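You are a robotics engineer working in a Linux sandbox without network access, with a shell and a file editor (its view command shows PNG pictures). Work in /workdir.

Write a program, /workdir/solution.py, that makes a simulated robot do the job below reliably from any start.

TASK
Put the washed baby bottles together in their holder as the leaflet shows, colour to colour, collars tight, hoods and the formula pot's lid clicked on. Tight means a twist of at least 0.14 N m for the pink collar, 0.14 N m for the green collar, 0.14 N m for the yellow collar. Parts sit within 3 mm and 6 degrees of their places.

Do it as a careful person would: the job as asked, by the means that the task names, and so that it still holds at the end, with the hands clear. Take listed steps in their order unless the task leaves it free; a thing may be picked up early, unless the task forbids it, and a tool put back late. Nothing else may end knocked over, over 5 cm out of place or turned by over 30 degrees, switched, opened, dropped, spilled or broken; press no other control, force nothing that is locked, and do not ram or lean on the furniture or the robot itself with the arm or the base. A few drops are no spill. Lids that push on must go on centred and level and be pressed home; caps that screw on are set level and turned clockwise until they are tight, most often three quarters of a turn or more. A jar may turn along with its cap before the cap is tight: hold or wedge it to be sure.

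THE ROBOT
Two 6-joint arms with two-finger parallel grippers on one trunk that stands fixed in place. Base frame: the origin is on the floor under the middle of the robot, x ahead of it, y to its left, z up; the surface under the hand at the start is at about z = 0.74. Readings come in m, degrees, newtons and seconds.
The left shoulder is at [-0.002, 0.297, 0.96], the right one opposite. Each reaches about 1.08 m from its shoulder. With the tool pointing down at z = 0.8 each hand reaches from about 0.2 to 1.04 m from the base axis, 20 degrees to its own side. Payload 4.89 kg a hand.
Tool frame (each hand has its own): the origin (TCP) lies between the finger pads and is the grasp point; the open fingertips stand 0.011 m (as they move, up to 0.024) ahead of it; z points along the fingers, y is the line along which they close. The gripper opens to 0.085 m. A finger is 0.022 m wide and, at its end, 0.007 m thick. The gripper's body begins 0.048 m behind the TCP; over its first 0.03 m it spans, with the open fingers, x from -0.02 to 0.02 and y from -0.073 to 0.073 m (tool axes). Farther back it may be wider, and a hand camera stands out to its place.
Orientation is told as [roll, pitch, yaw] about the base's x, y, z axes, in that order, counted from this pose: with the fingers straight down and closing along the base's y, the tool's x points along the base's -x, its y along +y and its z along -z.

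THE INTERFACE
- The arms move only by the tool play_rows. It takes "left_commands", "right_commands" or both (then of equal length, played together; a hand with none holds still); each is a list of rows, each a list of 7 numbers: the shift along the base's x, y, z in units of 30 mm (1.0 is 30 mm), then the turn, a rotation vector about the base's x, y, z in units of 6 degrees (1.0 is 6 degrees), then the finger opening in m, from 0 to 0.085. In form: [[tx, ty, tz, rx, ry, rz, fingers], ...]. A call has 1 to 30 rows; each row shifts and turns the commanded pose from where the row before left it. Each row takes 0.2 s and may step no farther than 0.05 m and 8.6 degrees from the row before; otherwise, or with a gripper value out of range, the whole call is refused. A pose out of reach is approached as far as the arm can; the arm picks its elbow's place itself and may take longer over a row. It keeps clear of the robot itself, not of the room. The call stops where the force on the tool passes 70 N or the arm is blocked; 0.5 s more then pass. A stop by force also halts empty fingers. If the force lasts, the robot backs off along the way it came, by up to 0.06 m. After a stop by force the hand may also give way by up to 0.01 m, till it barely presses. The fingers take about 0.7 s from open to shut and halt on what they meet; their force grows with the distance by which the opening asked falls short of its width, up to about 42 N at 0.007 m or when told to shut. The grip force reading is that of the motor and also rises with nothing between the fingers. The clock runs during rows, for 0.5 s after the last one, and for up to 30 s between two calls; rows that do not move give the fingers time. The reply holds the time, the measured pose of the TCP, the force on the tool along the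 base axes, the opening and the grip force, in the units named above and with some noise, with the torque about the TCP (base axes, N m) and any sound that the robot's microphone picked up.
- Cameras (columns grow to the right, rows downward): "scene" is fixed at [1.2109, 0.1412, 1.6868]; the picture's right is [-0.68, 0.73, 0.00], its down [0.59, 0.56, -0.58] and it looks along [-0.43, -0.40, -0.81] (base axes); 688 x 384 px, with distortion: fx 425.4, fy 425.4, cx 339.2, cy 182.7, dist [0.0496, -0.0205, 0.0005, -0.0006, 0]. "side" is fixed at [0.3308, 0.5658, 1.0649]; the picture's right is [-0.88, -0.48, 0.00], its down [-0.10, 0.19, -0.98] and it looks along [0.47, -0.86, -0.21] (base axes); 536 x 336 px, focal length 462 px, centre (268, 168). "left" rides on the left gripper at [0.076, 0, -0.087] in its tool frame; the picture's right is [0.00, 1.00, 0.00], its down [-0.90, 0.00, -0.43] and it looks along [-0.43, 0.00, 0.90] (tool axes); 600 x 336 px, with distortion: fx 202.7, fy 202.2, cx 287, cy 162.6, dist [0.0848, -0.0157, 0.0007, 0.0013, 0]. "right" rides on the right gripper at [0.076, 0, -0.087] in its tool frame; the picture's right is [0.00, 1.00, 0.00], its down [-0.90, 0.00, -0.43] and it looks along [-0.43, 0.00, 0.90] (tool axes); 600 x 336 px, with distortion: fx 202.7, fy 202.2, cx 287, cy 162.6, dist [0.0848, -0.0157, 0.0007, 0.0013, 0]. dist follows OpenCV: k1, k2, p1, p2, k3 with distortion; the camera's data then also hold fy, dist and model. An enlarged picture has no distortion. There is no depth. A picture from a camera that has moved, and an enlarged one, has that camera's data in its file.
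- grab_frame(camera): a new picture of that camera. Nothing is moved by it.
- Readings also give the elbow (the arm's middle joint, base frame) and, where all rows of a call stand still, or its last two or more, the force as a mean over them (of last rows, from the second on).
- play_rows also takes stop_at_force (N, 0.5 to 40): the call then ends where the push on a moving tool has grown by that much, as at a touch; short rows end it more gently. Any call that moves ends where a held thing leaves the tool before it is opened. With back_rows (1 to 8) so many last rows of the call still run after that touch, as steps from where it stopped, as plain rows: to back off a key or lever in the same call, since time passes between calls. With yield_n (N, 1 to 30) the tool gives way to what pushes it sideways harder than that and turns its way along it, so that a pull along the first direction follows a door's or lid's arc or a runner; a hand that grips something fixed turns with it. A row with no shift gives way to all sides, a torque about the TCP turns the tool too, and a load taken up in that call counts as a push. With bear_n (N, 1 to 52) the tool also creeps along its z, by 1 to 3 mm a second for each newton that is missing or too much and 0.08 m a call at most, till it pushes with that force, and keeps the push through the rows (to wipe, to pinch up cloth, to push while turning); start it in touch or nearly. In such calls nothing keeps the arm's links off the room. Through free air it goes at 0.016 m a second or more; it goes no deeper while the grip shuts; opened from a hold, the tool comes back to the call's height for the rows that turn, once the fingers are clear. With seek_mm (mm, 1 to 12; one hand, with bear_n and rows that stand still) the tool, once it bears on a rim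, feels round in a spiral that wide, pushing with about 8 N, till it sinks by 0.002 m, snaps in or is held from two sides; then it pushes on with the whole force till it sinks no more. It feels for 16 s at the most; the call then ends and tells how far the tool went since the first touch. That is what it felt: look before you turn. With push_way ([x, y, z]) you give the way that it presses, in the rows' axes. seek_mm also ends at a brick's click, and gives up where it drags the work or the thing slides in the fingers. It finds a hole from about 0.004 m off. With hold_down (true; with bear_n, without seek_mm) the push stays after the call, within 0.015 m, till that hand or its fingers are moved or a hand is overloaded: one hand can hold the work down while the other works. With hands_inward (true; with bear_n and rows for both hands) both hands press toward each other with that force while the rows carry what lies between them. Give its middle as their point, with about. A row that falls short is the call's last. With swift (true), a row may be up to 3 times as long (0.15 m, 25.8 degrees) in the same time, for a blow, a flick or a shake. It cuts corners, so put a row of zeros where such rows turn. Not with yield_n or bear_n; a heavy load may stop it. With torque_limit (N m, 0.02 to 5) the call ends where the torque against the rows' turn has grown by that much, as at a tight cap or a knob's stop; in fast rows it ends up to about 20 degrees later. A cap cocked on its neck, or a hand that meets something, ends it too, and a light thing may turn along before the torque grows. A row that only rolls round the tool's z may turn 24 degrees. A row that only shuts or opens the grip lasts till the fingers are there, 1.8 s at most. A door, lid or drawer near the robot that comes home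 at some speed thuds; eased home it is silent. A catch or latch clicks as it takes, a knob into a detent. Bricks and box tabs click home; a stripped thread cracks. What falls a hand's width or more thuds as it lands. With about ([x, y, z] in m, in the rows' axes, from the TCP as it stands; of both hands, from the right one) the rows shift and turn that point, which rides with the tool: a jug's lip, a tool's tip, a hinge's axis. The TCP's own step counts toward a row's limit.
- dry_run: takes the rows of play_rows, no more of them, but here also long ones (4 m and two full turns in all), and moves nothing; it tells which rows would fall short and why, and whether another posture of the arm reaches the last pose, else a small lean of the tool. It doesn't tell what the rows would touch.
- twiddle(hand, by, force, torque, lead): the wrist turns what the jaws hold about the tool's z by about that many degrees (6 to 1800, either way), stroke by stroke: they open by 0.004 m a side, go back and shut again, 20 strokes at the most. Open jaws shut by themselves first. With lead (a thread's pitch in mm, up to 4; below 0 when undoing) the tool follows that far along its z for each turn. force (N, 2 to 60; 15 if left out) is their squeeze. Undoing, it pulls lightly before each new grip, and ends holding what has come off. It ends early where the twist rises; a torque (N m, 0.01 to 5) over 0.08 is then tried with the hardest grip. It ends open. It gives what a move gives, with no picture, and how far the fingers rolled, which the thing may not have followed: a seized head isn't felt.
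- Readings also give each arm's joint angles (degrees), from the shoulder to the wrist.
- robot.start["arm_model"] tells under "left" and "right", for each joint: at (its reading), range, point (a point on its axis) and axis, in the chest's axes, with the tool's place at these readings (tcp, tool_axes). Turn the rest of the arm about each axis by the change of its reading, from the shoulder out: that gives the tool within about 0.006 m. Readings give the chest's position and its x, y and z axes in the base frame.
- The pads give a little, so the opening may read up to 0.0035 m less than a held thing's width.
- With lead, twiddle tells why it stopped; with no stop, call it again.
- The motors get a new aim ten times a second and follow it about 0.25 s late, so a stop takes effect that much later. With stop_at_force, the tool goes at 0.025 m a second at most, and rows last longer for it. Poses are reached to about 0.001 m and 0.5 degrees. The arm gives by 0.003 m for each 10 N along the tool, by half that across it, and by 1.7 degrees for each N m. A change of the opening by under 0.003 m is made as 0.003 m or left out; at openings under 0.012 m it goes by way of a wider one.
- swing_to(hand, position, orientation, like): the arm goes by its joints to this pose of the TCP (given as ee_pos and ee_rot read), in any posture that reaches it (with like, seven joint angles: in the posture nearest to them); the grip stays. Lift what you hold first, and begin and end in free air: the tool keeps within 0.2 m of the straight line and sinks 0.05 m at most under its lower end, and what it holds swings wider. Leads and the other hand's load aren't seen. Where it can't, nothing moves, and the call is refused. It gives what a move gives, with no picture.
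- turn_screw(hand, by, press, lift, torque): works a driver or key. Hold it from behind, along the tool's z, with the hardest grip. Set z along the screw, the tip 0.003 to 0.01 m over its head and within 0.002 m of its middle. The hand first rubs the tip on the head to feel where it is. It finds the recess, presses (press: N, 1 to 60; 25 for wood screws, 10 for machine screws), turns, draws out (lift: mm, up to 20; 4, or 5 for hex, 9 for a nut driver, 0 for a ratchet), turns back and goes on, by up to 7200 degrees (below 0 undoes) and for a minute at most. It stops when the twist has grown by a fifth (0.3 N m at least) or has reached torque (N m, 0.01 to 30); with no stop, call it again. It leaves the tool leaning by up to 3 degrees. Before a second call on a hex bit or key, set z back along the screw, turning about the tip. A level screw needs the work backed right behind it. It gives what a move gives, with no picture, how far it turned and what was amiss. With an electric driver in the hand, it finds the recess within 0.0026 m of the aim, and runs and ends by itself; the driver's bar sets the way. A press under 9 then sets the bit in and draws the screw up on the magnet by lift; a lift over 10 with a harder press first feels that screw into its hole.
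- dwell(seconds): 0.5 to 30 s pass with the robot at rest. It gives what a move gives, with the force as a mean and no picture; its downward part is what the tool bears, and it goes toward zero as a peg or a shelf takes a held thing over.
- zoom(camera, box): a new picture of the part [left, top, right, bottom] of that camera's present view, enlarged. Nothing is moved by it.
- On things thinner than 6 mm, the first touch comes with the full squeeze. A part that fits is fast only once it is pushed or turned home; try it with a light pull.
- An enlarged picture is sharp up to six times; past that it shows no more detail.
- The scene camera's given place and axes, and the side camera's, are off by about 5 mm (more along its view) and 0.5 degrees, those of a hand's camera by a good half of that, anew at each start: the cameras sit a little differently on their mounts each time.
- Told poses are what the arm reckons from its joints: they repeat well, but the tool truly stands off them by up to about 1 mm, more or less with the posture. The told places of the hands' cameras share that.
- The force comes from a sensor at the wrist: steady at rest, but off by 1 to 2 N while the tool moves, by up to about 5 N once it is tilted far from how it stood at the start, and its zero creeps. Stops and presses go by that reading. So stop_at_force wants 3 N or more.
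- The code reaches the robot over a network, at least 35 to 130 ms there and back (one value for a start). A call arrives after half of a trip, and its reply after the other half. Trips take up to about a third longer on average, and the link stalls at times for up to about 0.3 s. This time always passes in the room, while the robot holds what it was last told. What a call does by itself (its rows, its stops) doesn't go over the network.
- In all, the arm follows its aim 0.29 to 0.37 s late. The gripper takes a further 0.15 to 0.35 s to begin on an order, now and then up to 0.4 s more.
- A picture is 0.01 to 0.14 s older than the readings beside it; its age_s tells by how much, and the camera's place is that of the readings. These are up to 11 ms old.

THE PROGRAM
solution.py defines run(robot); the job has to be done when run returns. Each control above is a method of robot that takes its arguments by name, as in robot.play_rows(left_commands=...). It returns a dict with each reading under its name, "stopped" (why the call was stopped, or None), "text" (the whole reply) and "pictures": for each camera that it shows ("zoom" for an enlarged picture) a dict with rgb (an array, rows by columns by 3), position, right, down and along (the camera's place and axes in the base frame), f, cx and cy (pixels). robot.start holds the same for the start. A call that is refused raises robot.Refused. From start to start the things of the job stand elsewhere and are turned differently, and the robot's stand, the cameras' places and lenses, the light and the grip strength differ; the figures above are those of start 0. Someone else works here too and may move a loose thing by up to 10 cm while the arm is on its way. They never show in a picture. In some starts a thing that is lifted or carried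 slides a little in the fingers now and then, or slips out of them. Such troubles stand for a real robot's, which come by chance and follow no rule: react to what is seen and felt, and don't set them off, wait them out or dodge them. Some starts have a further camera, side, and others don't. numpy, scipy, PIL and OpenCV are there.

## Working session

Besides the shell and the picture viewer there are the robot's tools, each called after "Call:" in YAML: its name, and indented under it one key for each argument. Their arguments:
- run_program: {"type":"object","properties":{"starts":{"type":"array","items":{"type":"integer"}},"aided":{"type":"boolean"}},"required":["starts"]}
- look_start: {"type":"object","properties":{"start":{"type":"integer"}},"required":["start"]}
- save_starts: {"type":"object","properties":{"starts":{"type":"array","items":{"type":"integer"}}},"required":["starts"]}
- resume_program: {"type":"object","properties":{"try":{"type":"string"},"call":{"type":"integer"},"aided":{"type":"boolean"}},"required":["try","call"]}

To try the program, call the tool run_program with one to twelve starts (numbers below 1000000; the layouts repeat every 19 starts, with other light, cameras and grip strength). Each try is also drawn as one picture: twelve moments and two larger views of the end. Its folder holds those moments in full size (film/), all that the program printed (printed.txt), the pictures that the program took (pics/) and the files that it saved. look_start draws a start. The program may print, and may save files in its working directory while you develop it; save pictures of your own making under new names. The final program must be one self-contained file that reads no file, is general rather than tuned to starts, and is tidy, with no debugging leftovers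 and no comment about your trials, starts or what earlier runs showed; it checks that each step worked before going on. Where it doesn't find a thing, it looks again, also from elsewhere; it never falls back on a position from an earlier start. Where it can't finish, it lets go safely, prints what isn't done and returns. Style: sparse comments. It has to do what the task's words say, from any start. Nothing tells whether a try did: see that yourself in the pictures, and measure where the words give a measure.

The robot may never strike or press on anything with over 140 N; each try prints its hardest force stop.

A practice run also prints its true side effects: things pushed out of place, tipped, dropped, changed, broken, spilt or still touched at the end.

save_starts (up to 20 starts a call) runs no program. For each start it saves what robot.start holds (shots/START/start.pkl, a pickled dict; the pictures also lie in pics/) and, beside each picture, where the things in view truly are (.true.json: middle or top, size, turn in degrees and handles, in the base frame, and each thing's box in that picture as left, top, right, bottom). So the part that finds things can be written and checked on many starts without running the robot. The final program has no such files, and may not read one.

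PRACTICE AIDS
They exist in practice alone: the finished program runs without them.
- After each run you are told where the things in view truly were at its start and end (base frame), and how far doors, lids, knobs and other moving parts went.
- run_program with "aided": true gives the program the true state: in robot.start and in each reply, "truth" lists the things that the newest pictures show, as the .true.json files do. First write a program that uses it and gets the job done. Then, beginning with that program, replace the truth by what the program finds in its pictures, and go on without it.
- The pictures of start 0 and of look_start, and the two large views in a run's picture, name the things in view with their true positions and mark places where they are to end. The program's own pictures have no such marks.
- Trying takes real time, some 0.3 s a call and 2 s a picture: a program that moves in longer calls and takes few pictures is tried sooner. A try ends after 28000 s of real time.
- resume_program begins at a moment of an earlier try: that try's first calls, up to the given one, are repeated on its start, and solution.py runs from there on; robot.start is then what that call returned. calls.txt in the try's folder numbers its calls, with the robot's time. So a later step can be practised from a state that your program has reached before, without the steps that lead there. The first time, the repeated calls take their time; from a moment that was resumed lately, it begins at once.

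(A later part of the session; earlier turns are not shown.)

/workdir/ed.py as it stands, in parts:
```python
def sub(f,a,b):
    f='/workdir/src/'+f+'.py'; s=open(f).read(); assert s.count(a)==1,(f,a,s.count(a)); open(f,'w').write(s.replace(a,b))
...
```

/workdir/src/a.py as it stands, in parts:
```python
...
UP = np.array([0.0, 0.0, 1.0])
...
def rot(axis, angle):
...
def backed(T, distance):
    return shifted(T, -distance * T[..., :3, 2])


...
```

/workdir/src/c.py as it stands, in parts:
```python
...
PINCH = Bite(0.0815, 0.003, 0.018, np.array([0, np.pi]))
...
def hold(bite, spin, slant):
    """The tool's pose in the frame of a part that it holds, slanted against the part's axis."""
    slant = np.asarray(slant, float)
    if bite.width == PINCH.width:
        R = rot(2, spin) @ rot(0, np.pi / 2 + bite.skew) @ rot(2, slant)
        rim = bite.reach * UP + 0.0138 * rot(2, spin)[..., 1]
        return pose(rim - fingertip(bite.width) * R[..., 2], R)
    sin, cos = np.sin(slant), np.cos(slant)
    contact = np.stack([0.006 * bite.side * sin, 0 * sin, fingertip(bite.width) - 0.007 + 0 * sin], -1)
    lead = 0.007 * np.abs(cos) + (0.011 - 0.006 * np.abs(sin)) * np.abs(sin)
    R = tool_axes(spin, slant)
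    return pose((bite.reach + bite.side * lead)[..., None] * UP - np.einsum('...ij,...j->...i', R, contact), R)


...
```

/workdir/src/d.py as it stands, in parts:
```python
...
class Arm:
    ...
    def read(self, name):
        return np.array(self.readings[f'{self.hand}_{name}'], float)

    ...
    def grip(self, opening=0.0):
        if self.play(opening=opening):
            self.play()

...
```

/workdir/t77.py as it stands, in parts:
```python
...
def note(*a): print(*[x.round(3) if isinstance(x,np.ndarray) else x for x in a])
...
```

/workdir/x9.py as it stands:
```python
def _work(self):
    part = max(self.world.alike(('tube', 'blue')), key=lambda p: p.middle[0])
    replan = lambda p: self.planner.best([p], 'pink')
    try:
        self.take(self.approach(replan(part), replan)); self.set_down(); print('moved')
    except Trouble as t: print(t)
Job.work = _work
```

```bash
cd /workdir; sed -n 1,360p src/d.py
```

```text
# ---------------------------------------------------------------- moving

class Arm:
    def __init__(self, robot, readings, hand):
        self.robot, self.readings, self.hand = robot, readings, hand
        self.opening, self.mount, self.calibrated, self.white = 0.085, np.eye(4), False, None
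        self.held, self.heard, self.idle_force = None, '', np.zeros(3)

    def read(self, name):
        return np.array(self.readings[f'{self.hand}_{name}'], float)

    @property
    def pose(self):
        R = Rotation.from_euler('xyz', self.read('ee_rot'), degrees=True).as_matrix()
        return pose(self.read('ee_pos'), R @ tool_axes(0))

    @property
    def joints(self):
        return np.radians(np.delete(self.read('joint angles'), 2))

    def load(self):
        """Spheres round the held part, in the tool frame."""
        if self.held is None:
            return None
        spheres = self.held.spheres()
        return np.c_[apply(self.held.frame, spheres[:, :3]), spheres[:, 3]]

    def play(self, poses=(), opening=None, rest=1, step=0.045, **options):
        """Goes through the poses and rests for some rows. Returns why it stopped early, or None."""
        self.opening = self.opening if opening is None else float(opening)
        rows, last = [], self.pose
        for T in poses:
            shift, spin = between(last, T)
            n = int(max(norm(shift) / step, np.degrees(norm(spin)) / 8.3)) + 1
            rows += [np.r_[shift / n / 0.03, np.degrees(spin) / n / 6, self.opening].tolist()] * n
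            last = T
        rows += [[0.0] * 6 + [self.opening]] * rest
        for first in range(0, len(rows), 30):
            try:
                reply = self.robot.play_rows(**{self.hand + '_commands': rows[first:first + 30]}, **options)
            except self.robot.Refused as refusal:
                raise Trouble(f'a move was refused: {refusal}')
            self.readings.update(reply)
            self.heard += ' '.join(line for line in reply['text'].splitlines() if line.startswith('heard'))
            if reply['stopped']:
                if self.held and 'left the tool' in reply['stopped']:
                    self.held = None
                    raise Trouble('the part slipped out of the fingers')
                return reply['stopped']
        return None

    def off(self, T):
        shift, spin = between(self.pose, T)
        return max(norm(shift), 0.08 * norm(spin))

    def go(self, poses, opening=None, **options):
        """Like play, but the hand has to get there."""
        stopped = self.play(poses, opening, **options)
        if not stopped and 0.006 < self.off(poses[-1]) < 0.04:
            note('  short of aim', 1000 * (self.pose - poses[-1])[:3, 3])
            stopped = self.play(poses[-1:], step=0.01)
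        if stopped or self.off(poses[-1]) > 0.012:
            raise Trouble(f'the {self.hand} arm did not get there: {stopped}')

    def follow(self, path, opening=None):
        poses = []
        for a, b in zip(path[:-1], path[1:]):
            if np.abs(b - a).max() > 1e-4:
                fine = forward(self.hand, np.linspace(a, b, 200))[0]
                shifts = norm(np.diff(fine[:, :3, 3], axis=0))
                spins = norm(rotvec(fine[1:, :3, :3] @ fine[:-1, :3, :3].transpose(0, 2, 1)))
                rows = np.cumsum(np.maximum(shifts / 0.04, np.degrees(spins) / 7.8))
                marks = np.linspace(0, rows[-1], int(rows[-1]) + 2)[1:]
                poses += list(fine[np.minimum(np.searchsorted(rows, marks) + 1, 199)]) + [fine[-1]]
        if poses:
            self.go(poses, opening)

    def settle(self, T):
        for _ in range(3):
            if self.off(T) < 0.0004:
                break
            self.go([T])

    def grip(self, opening=0.0):
        if self.play(opening=opening):
            self.play()

    def holding(self):
        return self.read('grasp_force') > 2 and self.read('gripper_width') > 0.001

    def lower(self, T, past=0.002):
        """Goes straight down to the pose T, or till it touches. Returns how far above T it stays."""
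        self.idle_force = self.read('force')
        self.play([shifted(T, -UP * past)], step=0.003, stop_at_force=4)
        return self.above(T)

    def press(self, force, poses=(), rest=4, way=-UP, **options):
        self.play(poses, rest=rest, bear_n=force, push_way=way.tolist(), **options)

    def clicked(self):
        return 'snap' in self.heard or 'click' in self.heard

    def above(self, T):
        return self.pose[2, 3] - T[2, 3]

    def ease(self):
        """Takes the push off what is under the hand."""
        push = self.read('force')[2] - self.idle_force[2]
        if push > 3:
            self.play([shifted(self.pose, UP * 0.0003 * (push - 1))], rest=0)

    def look(self):
        reply = self.robot.grab_frame(camera=self.hand)
        view = View(reply['pictures'][self.hand], self.mount, self.white)
        self.white = view.white
        spheres = gripper_spheres(float(np.clip(self.read('gripper_width'), 0, 0.085)))[:-6]
        view.cover(apply(self.pose, spheres[:, :3]), spheres[:, 3] + 0.001)
        return view


# ---------------------------------------------------------------- the job

# Places to look at for loose parts, counted from the holder's middle, each with the camera's heading.
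SURVEY = [(-0.2, -0.15, 0), (-0.03, -0.27, -90), (0.12, -0.22, -15), (0.12, 0.22, 15), (-0.03, 0.28, 75), (-0.2, 0.17, 15)]
LOOKOUTS = [('left', PARKED['left']), ('right', PARKED['right']), ('right', pose([0.6, -0.15, 1.13], tool_axes(0)))]
# The thread's pitch, the turn that runs a collar down it, the small turns after that, and the twist sought.
PITCH, FREE_RUN, NUDGE, TIGHT = 0.003, np.radians(600), np.radians(6), 0.21
# The length at the foot of a fitted part that does not show.
SUNK = {'bottle': 0.035, 'pot': 0.03, 'tube': 0.08}
# How far over its seat a part may come to rest: when it has gone in, and when it is only caught on an edge.
LANDINGS = {'bottle': (0.012, 0.035), 'tube': (0.025, 0.025), 'collar': (0.0085, 0.023), 'hood': (0.0045, 0.014),
            'pot': (0.012, 0.035), 'lid': (0.0035, 0.012)}
# Finger openings for a teat: to carry it, to leave it round enough to centre itself, and to let it drop.
TEAT_FIRM, TEAT_LIGHT, TEAT_FREE = 0.0195, 0.0228, 0.029
TEAT_SEARCH = 0.0022 * np.array([(0, 0, 0), (1, 0, 0), (-1, 0, 0), (0, 1, 0), (0, -1, 0), (1, 1, 0), (-1, -1, 0),
                                 (1, -1, 0), (-1, 1, 0)])
# Finger openings asked on the parts that must not get the full squeeze, by their widths.
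SPARING = {BITES['teat'][1]: TEAT_FIRM, BITES['tube'][1]: 0.026}
# How far, along and about the tool's axes, the parts that are not held rigidly may sit off in the fingers.
PLAY_IN_FINGERS = {'tube': [0.001, 0.0001, 0.001, 0.03, 0.03, 0.03], 'teat': [0.0002, 0.0012, 0.0006, 0.03, 0.002, 0.001]}
HOPS = (0.0015, 0.0015, 0.0013, 0.0011, 0.001, 0.0008, 0.0008, 0.0012)
SNAPPING = ('hood', 'lid')
ATTEMPTS = 16


class Job:
    def __init__(self, robot):
        self.robot, readings = robot, dict(robot.start)
        self.arms = {hand: Arm(robot, readings, hand) for hand in MIRROR}
        self.right, self.active = self.arms['right'], self.arms['left']
        self.world = self.planner = self.plan = self.lost_at = self.bound_for = self.touched = self.absent = None
        self.done, self.handled, self.misses = set(), set(), []

    def travel(self, arm, T, opening=None):
        if self.active is not arm:
            self.travel(self.active, PARKED[self.active.hand])
            self.active = arm
        self.bound_for, widest = T, max(opening or 0, arm.read('gripper_width'))
        arm.follow(self.planner.route(arm.hand, T, min(widest, 0.085), arm.load()), opening)

    def look_at(self, point, distance, yaw, hands=('right',), earlier=()):
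        for farther, hand in product((0, 0.05, 0.11), hands):
            T = self.planner.viewpoint(hand, point, distance + farther, np.radians(yaw), earlier)
            if T is not None:
                self.travel(self.arms[hand], T, 0.085)
                return self.arms[hand].look()
        raise Trouble('a place cannot be looked at')

    def spot(self):
        """Finds the holder roughly, if need be with the arms out of the way."""
        views, lookouts = [View(picture) for picture in self.robot.start['pictures'].values()], list(LOOKOUTS)
        while True:
            holder, score = spot_holder(views)
            note('spot', holder[:2, 3], score)
            if score > 0.55:
                return holder
            if not lookouts:
                raise Trouble('the holder is nowhere to be seen')
            hand, T = lookouts.pop(0)
            self.arms[hand].go([T])
            views += [self.arms[hand].look(), View(self.robot.grab_frame(camera='scene')['pictures']['scene'])]

    def calibrate(self, arm):
        """Learns from the holder's rings how the arm's camera sits on the hand, and returns the views taken."""
        world, leading, arm.calibrated = self.world, arm is self.right, True
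        for _ in range(3):
            views = []
            for y, distance, yaw in ((0, 0.33, 0), (0.03, 0.2, -80), (-0.03, 0.2, 80), (0, 0.22, 0)):
                views.append(self.look_at(apply(world.holder, np.array([[0, y, HOLDER[2]]]))[0], distance, yaw, [arm.hand]))
                if leading and len(views) == 1:
                    world.holder = spot_holder(views)[0]
            bare = [view.without(world.fitted.values()) for view in views]
            holder, mount, share = fit_holder(bare, world.holder, np.eye(4), find_holder=leading, find_mount=True)
            note('holder', arm.hand, holder[:2, 3], share, mount[:3, 3], rotvec(mount[:3, :3]))
            if share > (0.8 if leading else 0.5):
                world.holder, arm.mount = holder, mount
                for view in views:
                    view.remount(mount)
                return views
        raise Trouble('the holder cannot be measured')

    def prepare(self):
        world = self.world = World(self.spot())
        self.planner = Planner(world, lambda hand: self.arms[hand].joints)
        views = self.calibrate(self.right)
        world.room = world.holder
        views += self.survey()
        world.furnish([spot_leaflet(views, world.room, *ends) for ends in LEAFLETS])
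        world.rack = spot_rack(views)[0]
        world.observe(views)

    def survey(self, distance=0.38, turn_by=0):
        points = apply(self.world.room, np.array(SURVEY) * [1, 1, 0])
        return [self.look_at(point, distance, yaw + turn_by, MIRROR) for point, (_, _, yaw) in zip(points, SURVEY)]

    def wider_looks(self):
        if self.lost_at is not None:
            yield [self.look_at(self.lost_at, 0.33, yaw, MIRROR) for yaw in (-40, 40)]
        yield self.survey()
        yield self.survey(0.28, 60)

    def search(self, sort, looks):
        """Goes through the looks till a missing part shows, and looks from all sides at whatever may be it."""
        world = self.world
        known, count = world.loose, len(world.alike(sort))
        near = world.holder[:3, 3] if self.lost_at is None else self.lost_at
        for views in looks:
            world.observe(views)
            for spot in islice(world.patches(world.bare(views, known), sort[1], near), 2):
                note('  patch', sort, spot)
                sides = []
                for yaw in (0, 90, -90, 0):
                    sides.append(self.look_at(spot, 0.24, yaw, MIRROR, sides))
                if world.pin_down(sides, sort, spot, known) and len(world.alike(sort)) > count:
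                    return
            if len(world.alike(sort)) > count:
                return
        world.disproved.clear()

    def find(self, sort):
        if not self.world.alike(sort):
            self.search(sort, self.wider_looks())
        if not self.world.alike(sort):
            raise Trouble('the part is nowhere to be seen')
        return self.world.alike(sort)

    def approach(self, plan, replan):
        """Looks at the part from close by, and plans anew for where it is, till the hand stands ready over it."""
        for looks in range(4):
            arm, part, near = self.arms[plan.hand], plan.part, backed(plan.grasp, standoff(plan.part))
            eye = apply(near, CAMERA[None])[0]
            hidden = not all(self.world.in_sight(eye, part.at(share * part.length)) for share in (0.5, 0.8))
            hidden |= part.kind != 'tube' and steepness(eye, part) < 0.55
            if looks and arm.off(near) < 0.012:
                arm.go([near], plan.bite.opening)
                break
            if not arm.calibrated:
                self.calibrate(arm)
            if looks or not hidden or perched(part):
                self.travel(arm, near, plan.bite.opening)
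            if looks == 3 or looks and hidden or perched(part):
                break
            self.lost_at = part.middle
            view = self.look_at(part.middle, 0.2, 0, [arm.hand]) if hidden else arm.look()
            seen = self.world.observe([view])
            same = first(p for p in seen if p.sort == part.sort and norm(p.middle - part.middle) < 0.03)
            if not same:
                self.world.loose = [other for other in self.world.loose if other is not part]
                self.world.disproved.append(part)
                raise Trouble('the part is not where it was')
            if part.sort in self.handled and len(stances(same)) > 1:
                upright = part.axis[2] > 0 if looks else self.right_way_up(arm, view, same)
                way = same if upright == (same.axis[2] > 0) else same.flipped()
                same.move(way.foot, way.axis)
                note('  way up', upright, versus(arm, same))
            plan = replan(same)
            if plan is None or plan.part is not same:
                raise Trouble('the part is hemmed in')
        return plan

    def right_way_up(self, arm, view, part):
        """A standing part may have dropped upside down. A hood looks the same both ways, so its top is felt for."""
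        upright = max(stances(part), key=lambda way: way.axis[2])
        open_on_top = self.tap(arm, upright, [part], 3, edge=0.003) < -0.005 if part.kind == 'hood' else hollow(view, part)
        return open_on_top == (part.kind == 'pot')

    def take(self, plan):
        arm, part, bite = self.arms[plan.hand], plan.part, plan.bite
        self.handled.add(part.sort)
        self.touched, self.absent = part, None
        self.misses.append(part.middle)
        note('take', plan.hand, part.kind, part.colour, part.middle, part.certainty, versus(arm, part), 'open', bite.opening, 'slant', np.degrees(plan.slant), plan.fits, bite.skew or '')
        arm.play([plan.grasp], step=0.005, stop_at_force=5)
        if arm.off(plan.grasp) > 0.004:
            raise Trouble('the fingers met something')
        arm.settle(plan.grasp)
        arm.grip(SPARING.get(bite.width, 0.0))
        grasp = self.mend_pinch(arm, plan.grasp) if bite.width == PINCH.width else plan.grasp
        note('  width', arm.read('gripper_width'), arm.read('grasp_force'))
        width = TEAT_FIRM + 0.002 if part.kind == 'teat' else max(bite.width - 0.001, 0.0055)
        if abs(arm.read('gripper_width') - width) > 0.0045 or not arm.holding():
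            raise Trouble('the fingers did not close on the part')
        self.misses.pop()
        self.world.loose.remove(part)
        swing = np.linalg.inv(hold(letting_go(bite), 0, plan.slant)) @ hold(bite, 0, plan.slant)
        self.plan, arm.held = plan, part.carried(swing @ np.linalg.inv(grasp))
        arm.go([shifted(grasp, UP * lift(part))], step=0.01, rest=0)

    def drag(self, part):
        hand, T, shift = self.planner.dragging(part)
        arm, self.touched = self.arms[hand], part
        note('drag', hand, part.kind, part.middle, shift, np.degrees(np.arccos(-T[2, 2])), versus(arm, part))
        self.travel(arm, shifted(T, UP * 0.05), 0.0)
        arm.lower(T, 0.006)
        arm.press(4)
        note('  on top', arm.above(T))
        arm.press(4, [shifted(arm.pose, shift)], step=0.005, rest=1)
        note('  dragged', 1000 * (arm.pose - T)[:3, 3], arm.readings['stopped'])
        arm.go([shifted(arm.pose, UP * 0.05)], step=0.02)
        self.world.loose.remove(part)
        self.lost_at = part.middle + shift
        self.search(part.sort, self.wider_looks())

    def mend_pinch(self, arm, T):
        """Too deep, a pinch is on the vent tube's cone; too shallow, it misses the flange. Returns where it holds."""
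        for _ in range(3):
            excess = arm.read('gripper_width') - PINCH.width
            if abs(excess) < 0.0018:
                break
            note('  pinch', excess)
            arm.grip(PINCH.opening)
            T = backed(T, 0.0013 * np.sign(excess))
            arm.settle(T)
            arm.grip()
        return T

    def aim(self, arm, view, goal):
        """Sees how the part sits in the fingers, and gives the pose that brings it to the goal; None if it sits askew."""
        T, plan = arm.pose, self.plan
        prior = arm.held.carried(T)
        if not arm.holding():
            arm.held = None
            raise Trouble('the part is not in the fingers')
        sigma = PLAY_IN_FINGERS.get(goal.kind, [0.0002, 0.00005, 0.0006, 0.001, 0.002, 0.001])
        fits = [fit([view], prior.copy(-UP * slide), sigma, T[:3, :3], plan.bite.reach, (0.004, 0.003, 0.002, 0.0012))
                for slide in (0, 0.003, 0.006, 0.009, 0.013, -0.004, -0.008)]
        part, share = max(fits, key=lambda f: f[1] - 15 * norm(f[0].middle - prior.middle))
        note('  in hand', share, arm.read('gripper_width'), arm.read('grasp_force'), view.filling(prior), 1000 * (part.middle - prior.middle), 'prior', versus(arm, prior), 'fit', versus(arm, part))
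        if share < 0.12 or view.filling(part) < 0.25:
            return None
        arm.held = part.carried(np.linalg.inv(T))
        part = arm.held.carried(plan.place)
        return shifted(turned(plan.place, turn(np.cross(part.axis, goal.axis)), part.foot), goal.foot - part.foot)

    def let_go(self, arm):
        arm.ease()
        T, self.lost_at, arm.held = arm.pose, arm.pose[:3, 3], None
        arm.play(opening=letting_go(self.plan.bite).opening)
```

```bash
cd /workdir; sed -n 360,700p src/d.py
```

```text
        arm.play(opening=letting_go(self.plan.bite).opening)
        arm.go([backed(T, standoff(self.plan.part))], step=0.015)

    def set_down(self):
        plan, arm = self.plan, self.arms[self.plan.hand]
        self.travel(arm, shifted(plan.place, UP * 0.03))
        T = first([self.aim(arm, arm.look(), plan.goal), plan.place])
        arm.go([shifted(T, UP * 0.015)])
        arm.lower(T, 0.003)
        note('  set down', plan.goal.middle, arm.above(T))
        self.world.loose.append(settled(plan.goal))
        self.let_go(arm)

    def track(self, views, guess=None):
        """Follows the holder by its rings, as it may shift under the work."""
        world, held = self.world, [self.right.held.carried(self.right.pose)] if self.right.held else []
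        bare = [view.without([*world.fitted.values(), *held]) for view in views]
        holder, _, share = fit_holder(bare, world.holder if guess is None else guess, self.right.mount)
        note('  track', share, 1000 * (holder - world.holder)[:2, 3])
        if share > 0.5:
            world.move_holder(holder)
        return share > 0.5

    def confirm(self, views, part, least_share=0.3):
        """Tells whether a part on top of its stack is there, and notes just where."""
        shown = Part(part.kind, part.colour, part.foot, hidden=SUNK.get(part.kind, 0.0))
        seen, share = fit(views, shown, [0.0005, 0.0005, 0, 0, 0, 0], reaches=(0.003, 0.002, 0.0012))
        if share > 0.2 or least_share < 0.35: note('  confirm', part.kind, share, 1000 * (seen.foot - part.foot)[:2], versus(None, seen))
        if share < least_share or norm(seen.foot - part.foot) > 0.004:
            return False
        top = vent_hole(views, seen) if part.kind == 'tube' else seen.at(seen.length)
        if top is not None:
            part.move(top - UP * part.length, UP)
            if part.kind == 'tube': note('  hole', 1000 * (part.foot - seen.foot)[:2], versus(None, part))
        return True

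    def insert(self, well):
        """Puts the held part on its seat and lets go. Tells whether it got there; if not, it is still held."""
        arm, kind = self.right, self.plan.part.kind
        self.travel(arm, shifted(self.plan.place, UP * (ENTRIES[kind] + 0.03)))
        view = arm.look()
        if not self.track([view]) and kind != 'tube':
            raise Trouble('the holder is not where it was')
        if kind == 'teat' and not self.confirm([view.without([arm.held.carried(arm.pose)])], self.world.fitted['tube', well]):
            self.done.discard(('tube', well))
            raise Trouble('the vent tube is not in its bottle')
        goal = self.world.seat(kind, well)
        T = self.aim(arm, view, goal)
        if T is None:
            raise Trouble('the part sits askew in the fingers')
        arm.go([shifted(T, UP * (ENTRIES[kind] + 0.006))])
        arm.settle(shifted(T, UP * (ENTRIES[kind] + 0.006)))
        if not (self.seat_teat(T) if kind == 'teat' else self.land(kind, T)):
            arm.go([shifted(arm.pose, UP * (ENTRIES[kind] + 0.02 - arm.above(T)))], step=0.01)
            return False
        if kind == 'collar':
            goal.move(np.append(arm.held.carried(arm.pose).foot[:2], goal.foot[2]), UP)
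        self.world.fitted[kind, well] = goal
        self.let_go(arm)
        return True

    def finish(self, kind, well):
        """Makes fast a part that has been let go on its seat, and checks it."""
        arm, part, high = self.right, self.world.fitted[kind, well], 0.0
        if kind == 'tube' or kind in SNAPPING and not arm.clicked():
            high = self.tap(arm, part, self.world.stack(well), 5 if kind == 'tube' else 32)
        if kind == 'collar':
            self.screw(well)
            high = self.tap(arm, part, self.world.stack(well), 4, 0.033)
        if high < -0.005:
            self.touched, self.absent = self.world.fitted.pop((kind, well)), (kind, well)
            raise Trouble('the part has come off')
        if high > (0.0015 if kind in SNAPPING else 0.003) and not (kind in SNAPPING and arm.clicked()):
            raise Trouble('the part stands too high')
        if kind in CARRIERS.values():
            view = arm.look()
            self.track([view])
            if not self.confirm([view], self.world.fitted[kind, well]) and kind != 'collar':
                raise Trouble('the part did not stay in its place')
        self.done.add((kind, well))

    def land(self, kind, T):
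        """Lowers the held part onto its seat, and tells whether it got there."""
        arm, (home, caught) = self.right, LANDINGS[kind]

        def down():
            return arm.above(T) < home or arm.clicked()

        arm.play(rest=3)
        idle = arm.read('force'), arm.read('ft_torque')
        short = arm.lower(T, 0.002 if kind == 'tube' else 0.008)
        note('  lowered', short, arm.read('force') - arm.idle_force)
        if not -0.007 < short < caught:
            return False
        for step in HOPS if kind in ('collar', *SNAPPING) else ():
            if not down():
                arm.press(7, rest=6)
            if not down():
                T = self.hop(T, step, *idle)
        for width in (3, 5):
            if not down():
                arm.press(6, seek_mm=width)
                note('  seek', arm.above(T), 1000 * (arm.pose - T)[:2, 3], (arm.readings['stopped'] or '')[30:60])
        for force in (12, 18, 23) if kind in SNAPPING and down() else ():
            if not arm.clicked():
                arm.press(force, rest=5)
                note('  pressed', arm.above(T), force, arm.heard)
        return down()

    def hop(self, T, step, idle_force, idle_torque):
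        """A cap that is off centre bears on the side where its neck is. Sets it down again a step that way."""
        arm = self.right
        arm.play(rest=3)
        force = arm.read('force') - idle_force
        lever = arm.pose[:3, 3] - arm.held.carried(arm.pose).foot
        way = np.cross(UP, arm.read('ft_torque') - idle_torque + np.cross(lever, force))
        note('  hop', arm.above(T), 1000 * way[:2] / max(force[2], 1), force)
        if force[2] > 3:
            T, height = shifted(T, step * way / (norm(way) + 1e-9)), arm.above(T) + 0.005
            arm.go([shifted(arm.pose, UP * 0.005), shifted(T, UP * height)])
            arm.lower(T, 0.008)
        return T

    def seat_teat(self, T):
        """Squeezed, a teat does not go over the vent tube: the fingers slacken, let it drop, and feel for its flange."""
        arm, level = self.right, shifted(T, UP * (self.plan.place[2, 3] - T[2, 3]))
        if arm.lower(shifted(T, UP * 0.014), 0) > 0.004:
            return False
        arm.held = None
        for k, shift in enumerate(TEAT_SEARCH):
            if k:
                arm.play([shifted(arm.pose, UP * 0.003)])
            arm.grip(TEAT_LIGHT)
            if k:
                arm.play([shifted(arm.pose, UP * (0.014 - arm.above(level))), shifted(level, shift + UP * 0.014)], step=0.003)
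            arm.lower(shifted(level if k else T, shift))
            note('  lowered', arm.above(level if k else T))
            arm.ease()
            arm.play(opening=TEAT_FREE, rest=2)
            high = arm.lower(shifted(level, shift), 0.004)
            note('  flange', high + 0.002, k, arm.read('force') - arm.idle_force)
            if high < 0.0015:
                break
        return True

    def tap(self, arm, part, work, force, opening=0.0, edge=0.011):
        """Presses on a part's top with the fingertips, and returns how much too high it stands."""
        T = self.planner.pressing(arm.hand, part.at(part.length), opening, work, edge=edge)
        if T is None:
            raise Trouble('there is no room to press the part')
        self.travel(arm, shifted(T, UP * 0.05), opening)
        arm.go([shifted(T, UP * 0.02)])
        for options in ({}, {'seek_mm': 3}) if arm.lower(T, 0.007) > -0.005 else ():
            arm.press(force, rest=4 + force // 5, **options)
            arm.ease()
            if arm.above(T) < 0.003 or opening:
                break
        high = arm.above(T)
        note('  tap', high, part.kind)
        arm.go([shifted(arm.pose, UP * 0.055)], step=0.02)
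        return high

    def screw(self, well):
        """Turns the collar stroke by stroke till it is tight."""
        collar = self.world.fitted['collar', well].copy(UP * PITCH * FREE_RUN / (2 * np.pi))
        arm, opening = self.right, bites(collar)[1].opening
        start, length = self.planner.stroke(collar, self.world.stack(well))
        self.travel(arm, backed(start, 0.055), opening)
        arm.play([start], step=0.005, stop_at_force=5)
        if arm.off(start) > 0.004:
            raise Trouble('the fingers met something')
        total, tight = 0.0, 0
        while tight < 3 and total < 2 * FREE_RUN:
            arm.settle(start)
            idle = arm.read('ft_torque')
            arm.play(opening=0.0)
            if total < FREE_RUN - 0.1:
                angle = min(length, FREE_RUN - total)
                sunk = self.run_down(collar, angle)
                collar, start = collar.copy(-UP * sunk), shifted(start, -UP * sunk)
            else:
                twists = self.tighten(collar, length, idle, 3 - tight)
                angle, tight = len(twists) * NUDGE, tight + sum(twist > TIGHT for twist in twists)
            total += angle
            arm.ease()
            arm.play(opening=opening)
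            arm.go([turned(start, rot(2, -a), collar.foot) for a in np.linspace(angle, 0, int(angle / 0.13) + 2)])
        arm.go([backed(start, 0.055)], step=0.015)
        if tight < 3:
            raise Trouble('the collar does not get tight')

    def run_down(self, collar, angle):
        """Turns the gripped collar down its thread, and returns how far it sank."""
        arm = self.right
        level = arm.pose
        arm.press(7)
        top = shifted(level, UP * arm.above(level))
        arm.press(7, [shifted(turned(top, rot(2, -a), collar.foot), -UP * PITCH * a / (2 * np.pi))
                      for a in np.linspace(0, angle, int(angle / 0.13) + 2)[1:]], rest=3)
        note('  stroke', np.degrees(angle), -arm.above(top), arm.read('ft_torque'), arm.read('gripper_width'), arm.readings['stopped'])
        return np.clip(-arm.above(top), 0, 0.0005 + PITCH * angle / (2 * np.pi))

    def tighten(self, collar, length, idle, wanted):
        """Wedges the bottle in its well by leaning it, and nudges the collar on. Returns the twists felt."""
        arm, leans = self.right, np.linspace(0, LEAN, 7)[1:]
        leaned = self.planner.leaned(pose(collar.foot), collar, LEAN)
        centre, axis = leaned[:3, 3], leaned[:3, 2]
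        arm.press(15, [self.planner.leaned(arm.pose, collar, a) for a in leans], way=-axis)
        twists = []
        while (len(twists) + 1) * NUDGE < min(length, 2.5) and sum(twist > TIGHT for twist in twists) < wanted:
            arm.press(15, [turned(arm.pose, turn(-axis * NUDGE * k / 3), centre) for k in (1, 2, 3)], 2, -axis)
            twists.append((arm.read('ft_torque') - idle + np.cross(arm.pose[:3, 3] - centre, arm.read('force'))) @ axis)
        note('  twists', np.round(twists, 2))
        arm.press(8, [self.planner.leaned(arm.pose, collar, -a) for a in leans])
        return twists

    def recover(self, well):
        """Frees the hand after a step has gone wrong, looks the holder over, and finds the part again."""
        arm, world = self.active, self.world
        if arm.held is None:
            self.lost_at = np.append(arm.pose[:2, 3], TABLE)
            arm.play(opening=min(0.085, max(arm.opening, arm.read('gripper_width') + 0.01)))
            arm.play([backed(arm.pose, 0.05)], step=0.01)
        else:
            arm.play([shifted(arm.pose, UP * 0.02)], step=0.01)
            self.plan = self.planner.putting_down(self.plan, well)
            self.set_down()
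        lost = self.touched
        world.loose = [part for part in world.loose if part is not lost]
        views = self.review()
        if lost and len(world.alike(lost.sort)) < world.needed()[lost.sort]:
            self.search(lost.sort, chain([views], self.wider_looks()))
        else:
            world.observe(views)

    def review(self):
        """Follows the holder, notes what has dropped into its place or come off, and returns the views taken."""
        world = self.world
        views = [self.look_at(world.holder[:3, 3] + UP * 0.08, 0.26, yaw) for yaw in (-20, 20)]
        if not self.track(views) and not self.track(views, spot_holder(views)[0]):
            raise Trouble('the holder is not where it was')
        for well in WELLS:
            due = first(world.seat(*step) for step in STEPS if step[1] == well and step not in world.fitted)
            if due and (due.kind, well) != self.absent and self.confirm(views, due, 0.4):
                world.fitted[due.kind, well] = due
            stack = world.stack(well)
            if stack and stack[-1].kind in OWN_COLOURS and not self.confirm(views, stack[-1]):
                step = stack[-1].kind, well
                if step not in self.done or step[0] == 'teat' and self.confirm(views, stack[-2]):
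                    del world.fitted[step]
        self.done &= set(world.fitted)
        return views

    def attempt(self, action, well, *details):
        self.touched = None
        try:
            return action(well, *details)
        except Trouble as trouble:
            print(f'At the {well} well: {trouble}.')
            note('TROUBLE', well, details, trouble)
        for _ in range(3):
            self.planner.failed.append(self.bound_for)
            try:
                return self.recover(well)
            except Trouble as trouble:
                print(f'While putting that right: {trouble}.')
                note('TROUBLE in recovery', trouble)
        if self.active.held:
            raise Trouble('a part cannot be put down')

    def add(self, well, kind):
        def replan(part):
            return self.planner.best([part], well) if part.sort == sort_of(kind, well) else self.planner.staging(part, well)

        self.right.heard = ''
        if (kind, well) not in self.world.fitted:
            parts = self.find(sort_of(kind, well))
            self.touched = first(filter(perched, parts))
            plan = self.planner.best(parts, well)
            if plan is None or sum(norm(spot - plan.part.middle) < 0.02 for spot in self.misses) > 1:
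                self.misses.clear()
                return self.drag(plan.part if plan else parts[0])
            self.take(self.approach(plan, replan))
            if not self.plan.fits:
                return self.set_down()
            self.right.heard = ''
            if not any(self.insert(well) for _ in range(2)):
                raise Trouble('the part does not go into its place')
        self.finish(kind, well)

    def bring_out(self, well):
        """Moves a part that the bottles would shut in, while the way to it is still open."""
        complete = {step: self.world.seat(*step) for step in STEPS}
        plan = first(self.planner.staging(part, well) for part in self.world.loose
                     if part.kind != 'bottle' and not self.planner.graspable(part, [], complete))
        if plan:
            self.take(self.approach(plan, lambda part: self.planner.staging(part, well)))
            self.set_down()

    def work(self):
        for _ in range(3):
            self.attempt(self.bring_out, 'green')
        tries = Counter()
        while True:
            stuck = {well for kind, well in STEPS if tries[kind, well] >= ATTEMPTS and (kind, well) not in self.done}
            step = first(step for step in STEPS if step not in self.done and step[1] not in stuck)
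            if step is None:
                return
            tries[step] += 1
            checkpoint(self)
            self.attempt(self.add, *step[::-1])

    def stand_clear(self):
        """Lets down whatever is still held, and takes the hand away from the work."""
        arm = self.active
        if arm.held:
            arm.lower(shifted(arm.pose, UP * (TABLE - arm.pose[2, 3])))
            self.let_go(arm)
        if self.planner:
            self.travel(arm, PARKED[arm.hand])


def run(robot):
    job = Job(robot)
    for stages in ((job.prepare, job.work), (job.stand_clear,)):
        try:
            for stage in stages:
                stage()
        except Trouble as trouble:
            print(f'Stopping: {trouble}.')
    left = [f'{kind} in the {well} well' for kind, well in STEPS if (kind, well) not in job.done]
    print('Not done: ' + ', '.join(left) + '.' if left else 'The bottles and the pot are put together.')
```

```bash
cd /workdir; for s in 7 26 45 64 83 1014; do echo == $s; cut -c1-260 runs/058_start$s/log.txt | tail -8; cat runs/058_start$s/printed.txt; done; tail -12 runs/058_start83/calls.txt | cut -c1-250; tail -12 runs/058_start1014/calls.txt | cut -c1-250
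```

```text
== 7
0/v-1 spot [0.908 -0.168] 0.7811
9/v3 holder right [0.908 -0.155] 0.9469 [-0.000 0.001 0.001] [-0.001 -0.001 0.006]
32/v13 holder left [0.908 -0.155] 0.8643 [0.002 -0.000 -0.005] [-0.002 0.001 0.003]
35/v14 take left tube blue [1.08 0.077 0.752] 0.8714 err [0.6, 0.9, 0.5] tilt 81/80 open 0.018 slant 0 False 0.1745
40/v14   width 0.0032 21.3
43/v15   in hand 0.8299 0.0032 20.8 0.5003 [-1.21 -6.27 2.75] prior err [4.2, 2.0, 5.1] tilt 80/71 fit err [3.0, -4.2, 7.8] tilt 78/71
45/v15   set down [0.660 -0.160 0.751] 0.003923
moved
Not done: bottle in the pink well, bottle in the green well, bottle in the yellow well, tube in the pink well, tube in the green well, tube in the yellow well, teat in the pink well, teat in the green well, teat in the yellow well, collar in the pink well, collar in the green well, collar in the yellow well, hood in the pink well, hood in the green well, hood in the yellow well, pot in the purple well, lid in the purple well.
== 26
0/v-1 spot [0.913 -0.155] 0.7943
9/v3 holder right [0.906 -0.155] 0.9749 [-0.001 0.002 -0.007] [0.000 -0.001 0.006]
32/v13 holder left [0.906 -0.155] 0.8757 [-0.001 0.002 -0.002] [0.009 -0.004 0.001]
35/v14 take left tube blue [1.08 0.076 0.752] 0.766 err [-0.8, -0.0, 0.5] tilt 81/80 open 0.018 slant 0 False 0.1745
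40/v14   width 0.0029 22.9
43/v15   in hand 0.7 0.0029 22.1 0.511 [-1.06 -6.64 5.11] prior err [3.9, 0.3, 5.3] tilt 80/71 fit err [2.9, -6.3, 10.4] tilt 80/71
45/v15   set down [0.660 -0.160 0.751] 0.005822
moved
Not done: bottle in the pink well, bottle in the green well, bottle in the yellow well, tube in the pink well, tube in the green well, tube in the yellow well, teat in the pink well, teat in the green well, teat in the yellow well, collar in the pink well, collar in the green well, collar in the yellow well, hood in the pink well, hood in the green well, hood in the yellow well, pot in the purple well, lid in the purple well.
== 45
9/v3 holder right [0.907 -0.154] 0.9872 [0.002 0.001 -0.002] [-0.001 0.002 0.001]
32/v13 holder left [0.907 -0.154] 0.6494 [-0.000 -0.005 -0.000] [-0.002 0.007 0.001]
35/v14 take left tube blue [1.08 0.077 0.752] 0.6888 err [-0.6, 0.9, 0.8] tilt 81/80 open 0.018 slant 0 False 0.1745
40/v14    ! stopped in row 1 (left hand): the held thing left the tool; the commanded pose is now the measured one
41/v14   pinch -0.003
46/v14   width 0.0032 33.6
49/v15   in hand 0.8725 0.0029 33.4 0.6477 [-1.29 -3.21 -0.014] prior err [2.1, -0.2, 4.7] tilt 81/75 fit err [0.8, -3.4, 4.7] tilt 75/75
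51/v15   set down [0.660 -0.160 0.751] 0.003996
moved
Not done: bottle in the pink well, bottle in the green well, bottle in the yellow well, tube in the pink well, tube in the green well, tube in the yellow well, teat in the pink well, teat in the green well, teat in the yellow well, collar in the pink well, collar in the green well, collar in the yellow well, hood in the pink well, hood in the green well, hood in the yellow well, pot in the purple well, lid in the purple well.
== 64
0/v-1 spot [0.895 -0.153] 0.7925
9/v3 holder right [0.906 -0.156] 0.9757 [0.001 0.003 0.002] [-0.001 0.006 -0.006]
32/v13 holder left [0.906 -0.156] 0.675 [0.002 -0.000 0.000] [0.006 -0.016 -0.004]
35/v14 take left tube blue [1.08 0.077 0.752] 0.6905 err [0.1, 1.4, 0.5] tilt 81/80 open 0.018 slant 0 False 0.1745
40/v14   width 0.0033 27.8
43/v15   in hand 0.5676 0.0033 27.2 0.5754 [-0.644 -1.05 -2.8] prior err [3.0, 0.0, 4.1] tilt 81/72 fit err [2.4, -1.0, 1.3] tilt 77/72
45/v15   set down [0.660 -0.160 0.751] -0.0007936
moved
Not done: bottle in the pink well, bottle in the green well, bottle in the yellow well, tube in the pink well, tube in the green well, tube in the yellow well, teat in the pink well, teat in the green well, teat in the yellow well, collar in the pink well, collar in the green well, collar in the yellow well, hood in the pink well, hood in the green well, hood in the yellow well, pot in the purple well, lid in the purple well.
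== 83
0/v-1 spot [0.905 -0.158] 0.844
9/v3 holder right [0.906 -0.154] 0.9946 [-0.001 0.001 0.001] [0.003 0.007 -0.008]
31/v13 holder left [0.906 -0.154] 0.6866 [-0.002 -0.001 -0.003] [-0.001 0.006 -0.006]
34/v14 take left tube blue [1.08 0.076 0.752] 0.8263 err [-0.9, 0.3, 0.7] tilt 81/80 open 0.018 slant 0 False 0.1745
39/v14   width 0.0025 35.1
41/v14    ! stopped in row 17 (left hand): the held thing left the tool; the commanded pose is now the measured one heard: thud, thud, thud
42/v14    ! None heard: thud, thud, thud
the part slipped out of the fingers
Not done: bottle in the pink well, bottle in the green well, bottle in the yellow well, tube in the pink well, tube in the green well, tube in the yellow well, teat in the pink well, teat in the green well, teat in the yellow well, collar in the pink well, collar in the green well, collar in the yellow well, hood in the pink well, hood in the green well, hood in the yellow well, pot in the purple well, lid in the purple well.
== 1014
0/v-1 spot [0.915 -0.153] 0.7677
9/v3 holder right [0.906 -0.156] 0.9813 [-0.001 -0.001 -0.003] [0.002 0.008 -0.006]
32/v13 holder left [0.906 -0.156] 0.7836 [0.002 0.002 0.000] [0.003 -0.001 -0.005]
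35/v14 take left tube blue [1.08 0.077 0.752] 0.7245 err [-0.7, 0.9, 0.8] tilt 81/80 open 0.018 slant 0 False 0.1745
40/v14   width 0.0024 22.9
42/v14    ! stopped in row 8 (left hand): the held thing left the tool; the commanded pose is now the measured one heard: thud
the part slipped out of the fingers
Not done: bottle in the pink well, bottle in the green well, bottle in the yellow well, tube in the pink well, tube in the green well, tube in the yellow well, teat in the pink well, teat in the green well, teat in the yellow well, collar in the pink well, collar in the green well, collar in the yellow well, hood in the pink well, hood in the green well, hood in the yellow well, pot in the purple well, lid in the purple well.
31 86.0 s grab_frame
32 89.5 s play_rows
33 89.5 s grab_frame
34 92.2 s play_rows
35 95.5 s play_rows
36 96.6 s play_rows
37 97.7 s play_rows
38 98.8 s play_rows
39 100.3 s play_rows
40 101.6 s play_rows
41 105.7 s play_rows
42 112.2 s play_rows
32 71.6 s grab_frame
33 75.0 s play_rows
34 75.0 s grab_frame
35 77.8 s play_rows
36 81.0 s play_rows
37 82.1 s play_rows
38 83.2 s play_rows
39 84.2 s play_rows
40 85.5 s play_rows
41 86.7 s play_rows
42 88.9 s play_rows
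43 95.0 s play_rows
```

```bash
cd /workdir; cat ed.py; grep -n "PINCH" src_049/*.py | head; sed -n '/^def hold/,/^def end_on/p' src_049/c.py; cat mk.py | head -60; cat fin.py
```

```text
def sub(f,a,b):
    f='/workdir/src/'+f+'.py'; s=open(f).read(); assert s.count(a)==1,(f,a,s.count(a)); open(f,'w').write(s.replace(a,b))
def span(f,a,b,new):
    f='/workdir/src/'+f+'.py'; s=open(f).read(); assert s.count(a)==1,(f,a,s.count(a)); i=s.index(a); j=s.index(b,i) if b else len(s); open(f,'w').write(s[:i]+new+s[j:])
src_049/c.py:180:PINCH = Bite(0.0815, 0.003, 0.018, np.array([0, np.pi]))
src_049/c.py:181:PINCHES = [PINCH._replace(skew=skew) for skew in np.radians([0, 10, -10, 20, -20])]
src_049/c.py:189:    return [ways[0], *STEM_BITES, ways[1], *PINCHES] if any_way and part.kind == 'tube' else ways
src_049/c.py:195:    if bite.width == PINCH.width:
src_049/d.py:277:        grasp = self.mend_pinch(arm, plan.grasp) if bite.width == PINCH.width else plan.grasp
src_049/d.py:290:            excess = arm.read('gripper_width') - PINCH.width
src_049/d.py:294:            arm.grip(PINCH.opening)
def hold(bite, spin, slant):
    """The tool's pose in the frame of a part that it holds, slanted against the part's axis."""
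    slant = np.asarray(slant, float)
    if bite.width == PINCH.width:
        R = rot(2, spin) @ rot(0, np.pi / 2 + bite.skew) @ rot(2, slant)
        return pose(bite.reach * UP - (0.0138 + fingertip(bite.width)) * R[..., 2], R)
    sin, cos = np.sin(slant), np.cos(slant)
    contact = np.stack([0.006 * bite.side * sin, 0 * sin, fingertip(bite.width) - 0.007 + 0 * sin], -1)
    lead = 0.007 * np.abs(cos) + (0.011 - 0.006 * np.abs(sin)) * np.abs(sin)
    R = tool_axes(spin, slant)
    return pose((bite.reach + bite.side * lead)[..., None] * UP - np.einsum('...ij,...j->...i', R, contact), R)


def end_on(part, slant):
"""mk.py [run call] [extra.py]: builds the dev solution.py"""
import sys, base64, glob
s=''.join(open(f).read() for f in sorted(glob.glob('/workdir/src/[a-e].py')))+open('/workdir/dbg.py').read()
a=sys.argv[1:]
if a and not a[0].endswith('.py'):
    s+=f"\n_STATE={base64.b64encode(open(f'{a[0]}/s{a[1]}.pkl','rb').read())!r}\n_CALL={a[1]}\nJob.prepare=_restore\n"; a=a[2:]
for f in a: s+='\n'+open(f).read()
compile(s,'s','exec'); open('/workdir/solution.py','w').write(s)
"""builds the tidy solution.py"""
import glob,re,ast
s=''.join(open(f).read() for f in sorted(glob.glob('/workdir/src/[a-d].py')))
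s=''.join(l for l in s.splitlines(True) if not re.search(r'\bnote\(|checkpoint\(|certainty',l))
compile(s,'s','exec'); open('/workdir/solution.py','w').write(s)
import builtins
tree=ast.parse(s)
names=[n for n in ast.walk(tree) if isinstance(n,ast.Name)]
loads={n.id for n in names if isinstance(n.ctx,ast.Load)}|{n.attr for n in ast.walk(tree) if isinstance(n,ast.Attribute) and isinstance(n.ctx,ast.Load)}
defs={n.id for n in names if not isinstance(n.ctx,ast.Load)}|{n.name for n in ast.walk(tree) if isinstance(n,(ast.FunctionDef,ast.ClassDef))}|{a.asname or a.name for n in ast.walk(tree) if isinstance(n,(ast.Import,ast.ImportFrom)) for a in n.names}|{n.attr for n in ast.walk(tree) if isinstance(n,ast.Attribute) and isinstance(n.ctx,ast.Store)}
args={n.arg for n in ast.walk(tree) if isinstance(n,ast.arg)}|{n.name for n in ast.walk(tree) if isinstance(n,ast.ExceptHandler)}
print('unused',sorted(defs-loads)); print('undefined',sorted({n.id for n in names}-defs-args-set(dir(builtins))))
for f in ast.walk(tree):
    if isinstance(f,ast.FunctionDef):
        N=[n for n in ast.walk(f) if isinstance(n,ast.Name)]
        u=({n.id for n in N if isinstance(n.ctx,ast.Store)}|{a.arg for a in f.args.args})-{n.id for n in N if isinstance(n.ctx,ast.Load)}-{'_','self'}
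        if u: print(f.name,u)
print(len(s.splitlines()),'lines; long:',[i+1 for i,l in enumerate(s.splitlines()) if len(l)>132])
```

```bash
cd /workdir; cat > /tmp/e.py <<'EOF'
from ed import *
sub('c',"bite.reach * UP + 0.0138 * rot(2, spin)","bite.reach * UP + 0.013 * rot(2, spin)")
sub('d',"""        for _ in range(3):
            excess = arm.read('gripper_width') - PINCH.width
            if abs(excess) < 0.0018:
                break
            note('  pinch', excess)
            arm.grip(PINCH.opening)
            T = backed(T, 0.0013 * np.sign(excess))""","""        for step in (0.0012, 0.0008, 0.0006, 0.0006):
            excess = arm.read('gripper_width') - PINCH.width
            if -0.0003 < excess < 0.0015:
                break
            note('  pinch', excess)
            arm.grip(PINCH.opening)
            T = backed(T, step * np.sign(excess))""")
EOF
PYTHONPATH=.:$PYTHONPATH python /tmp/e.py; python mk.py x9.py
```

```text
(no output)
```

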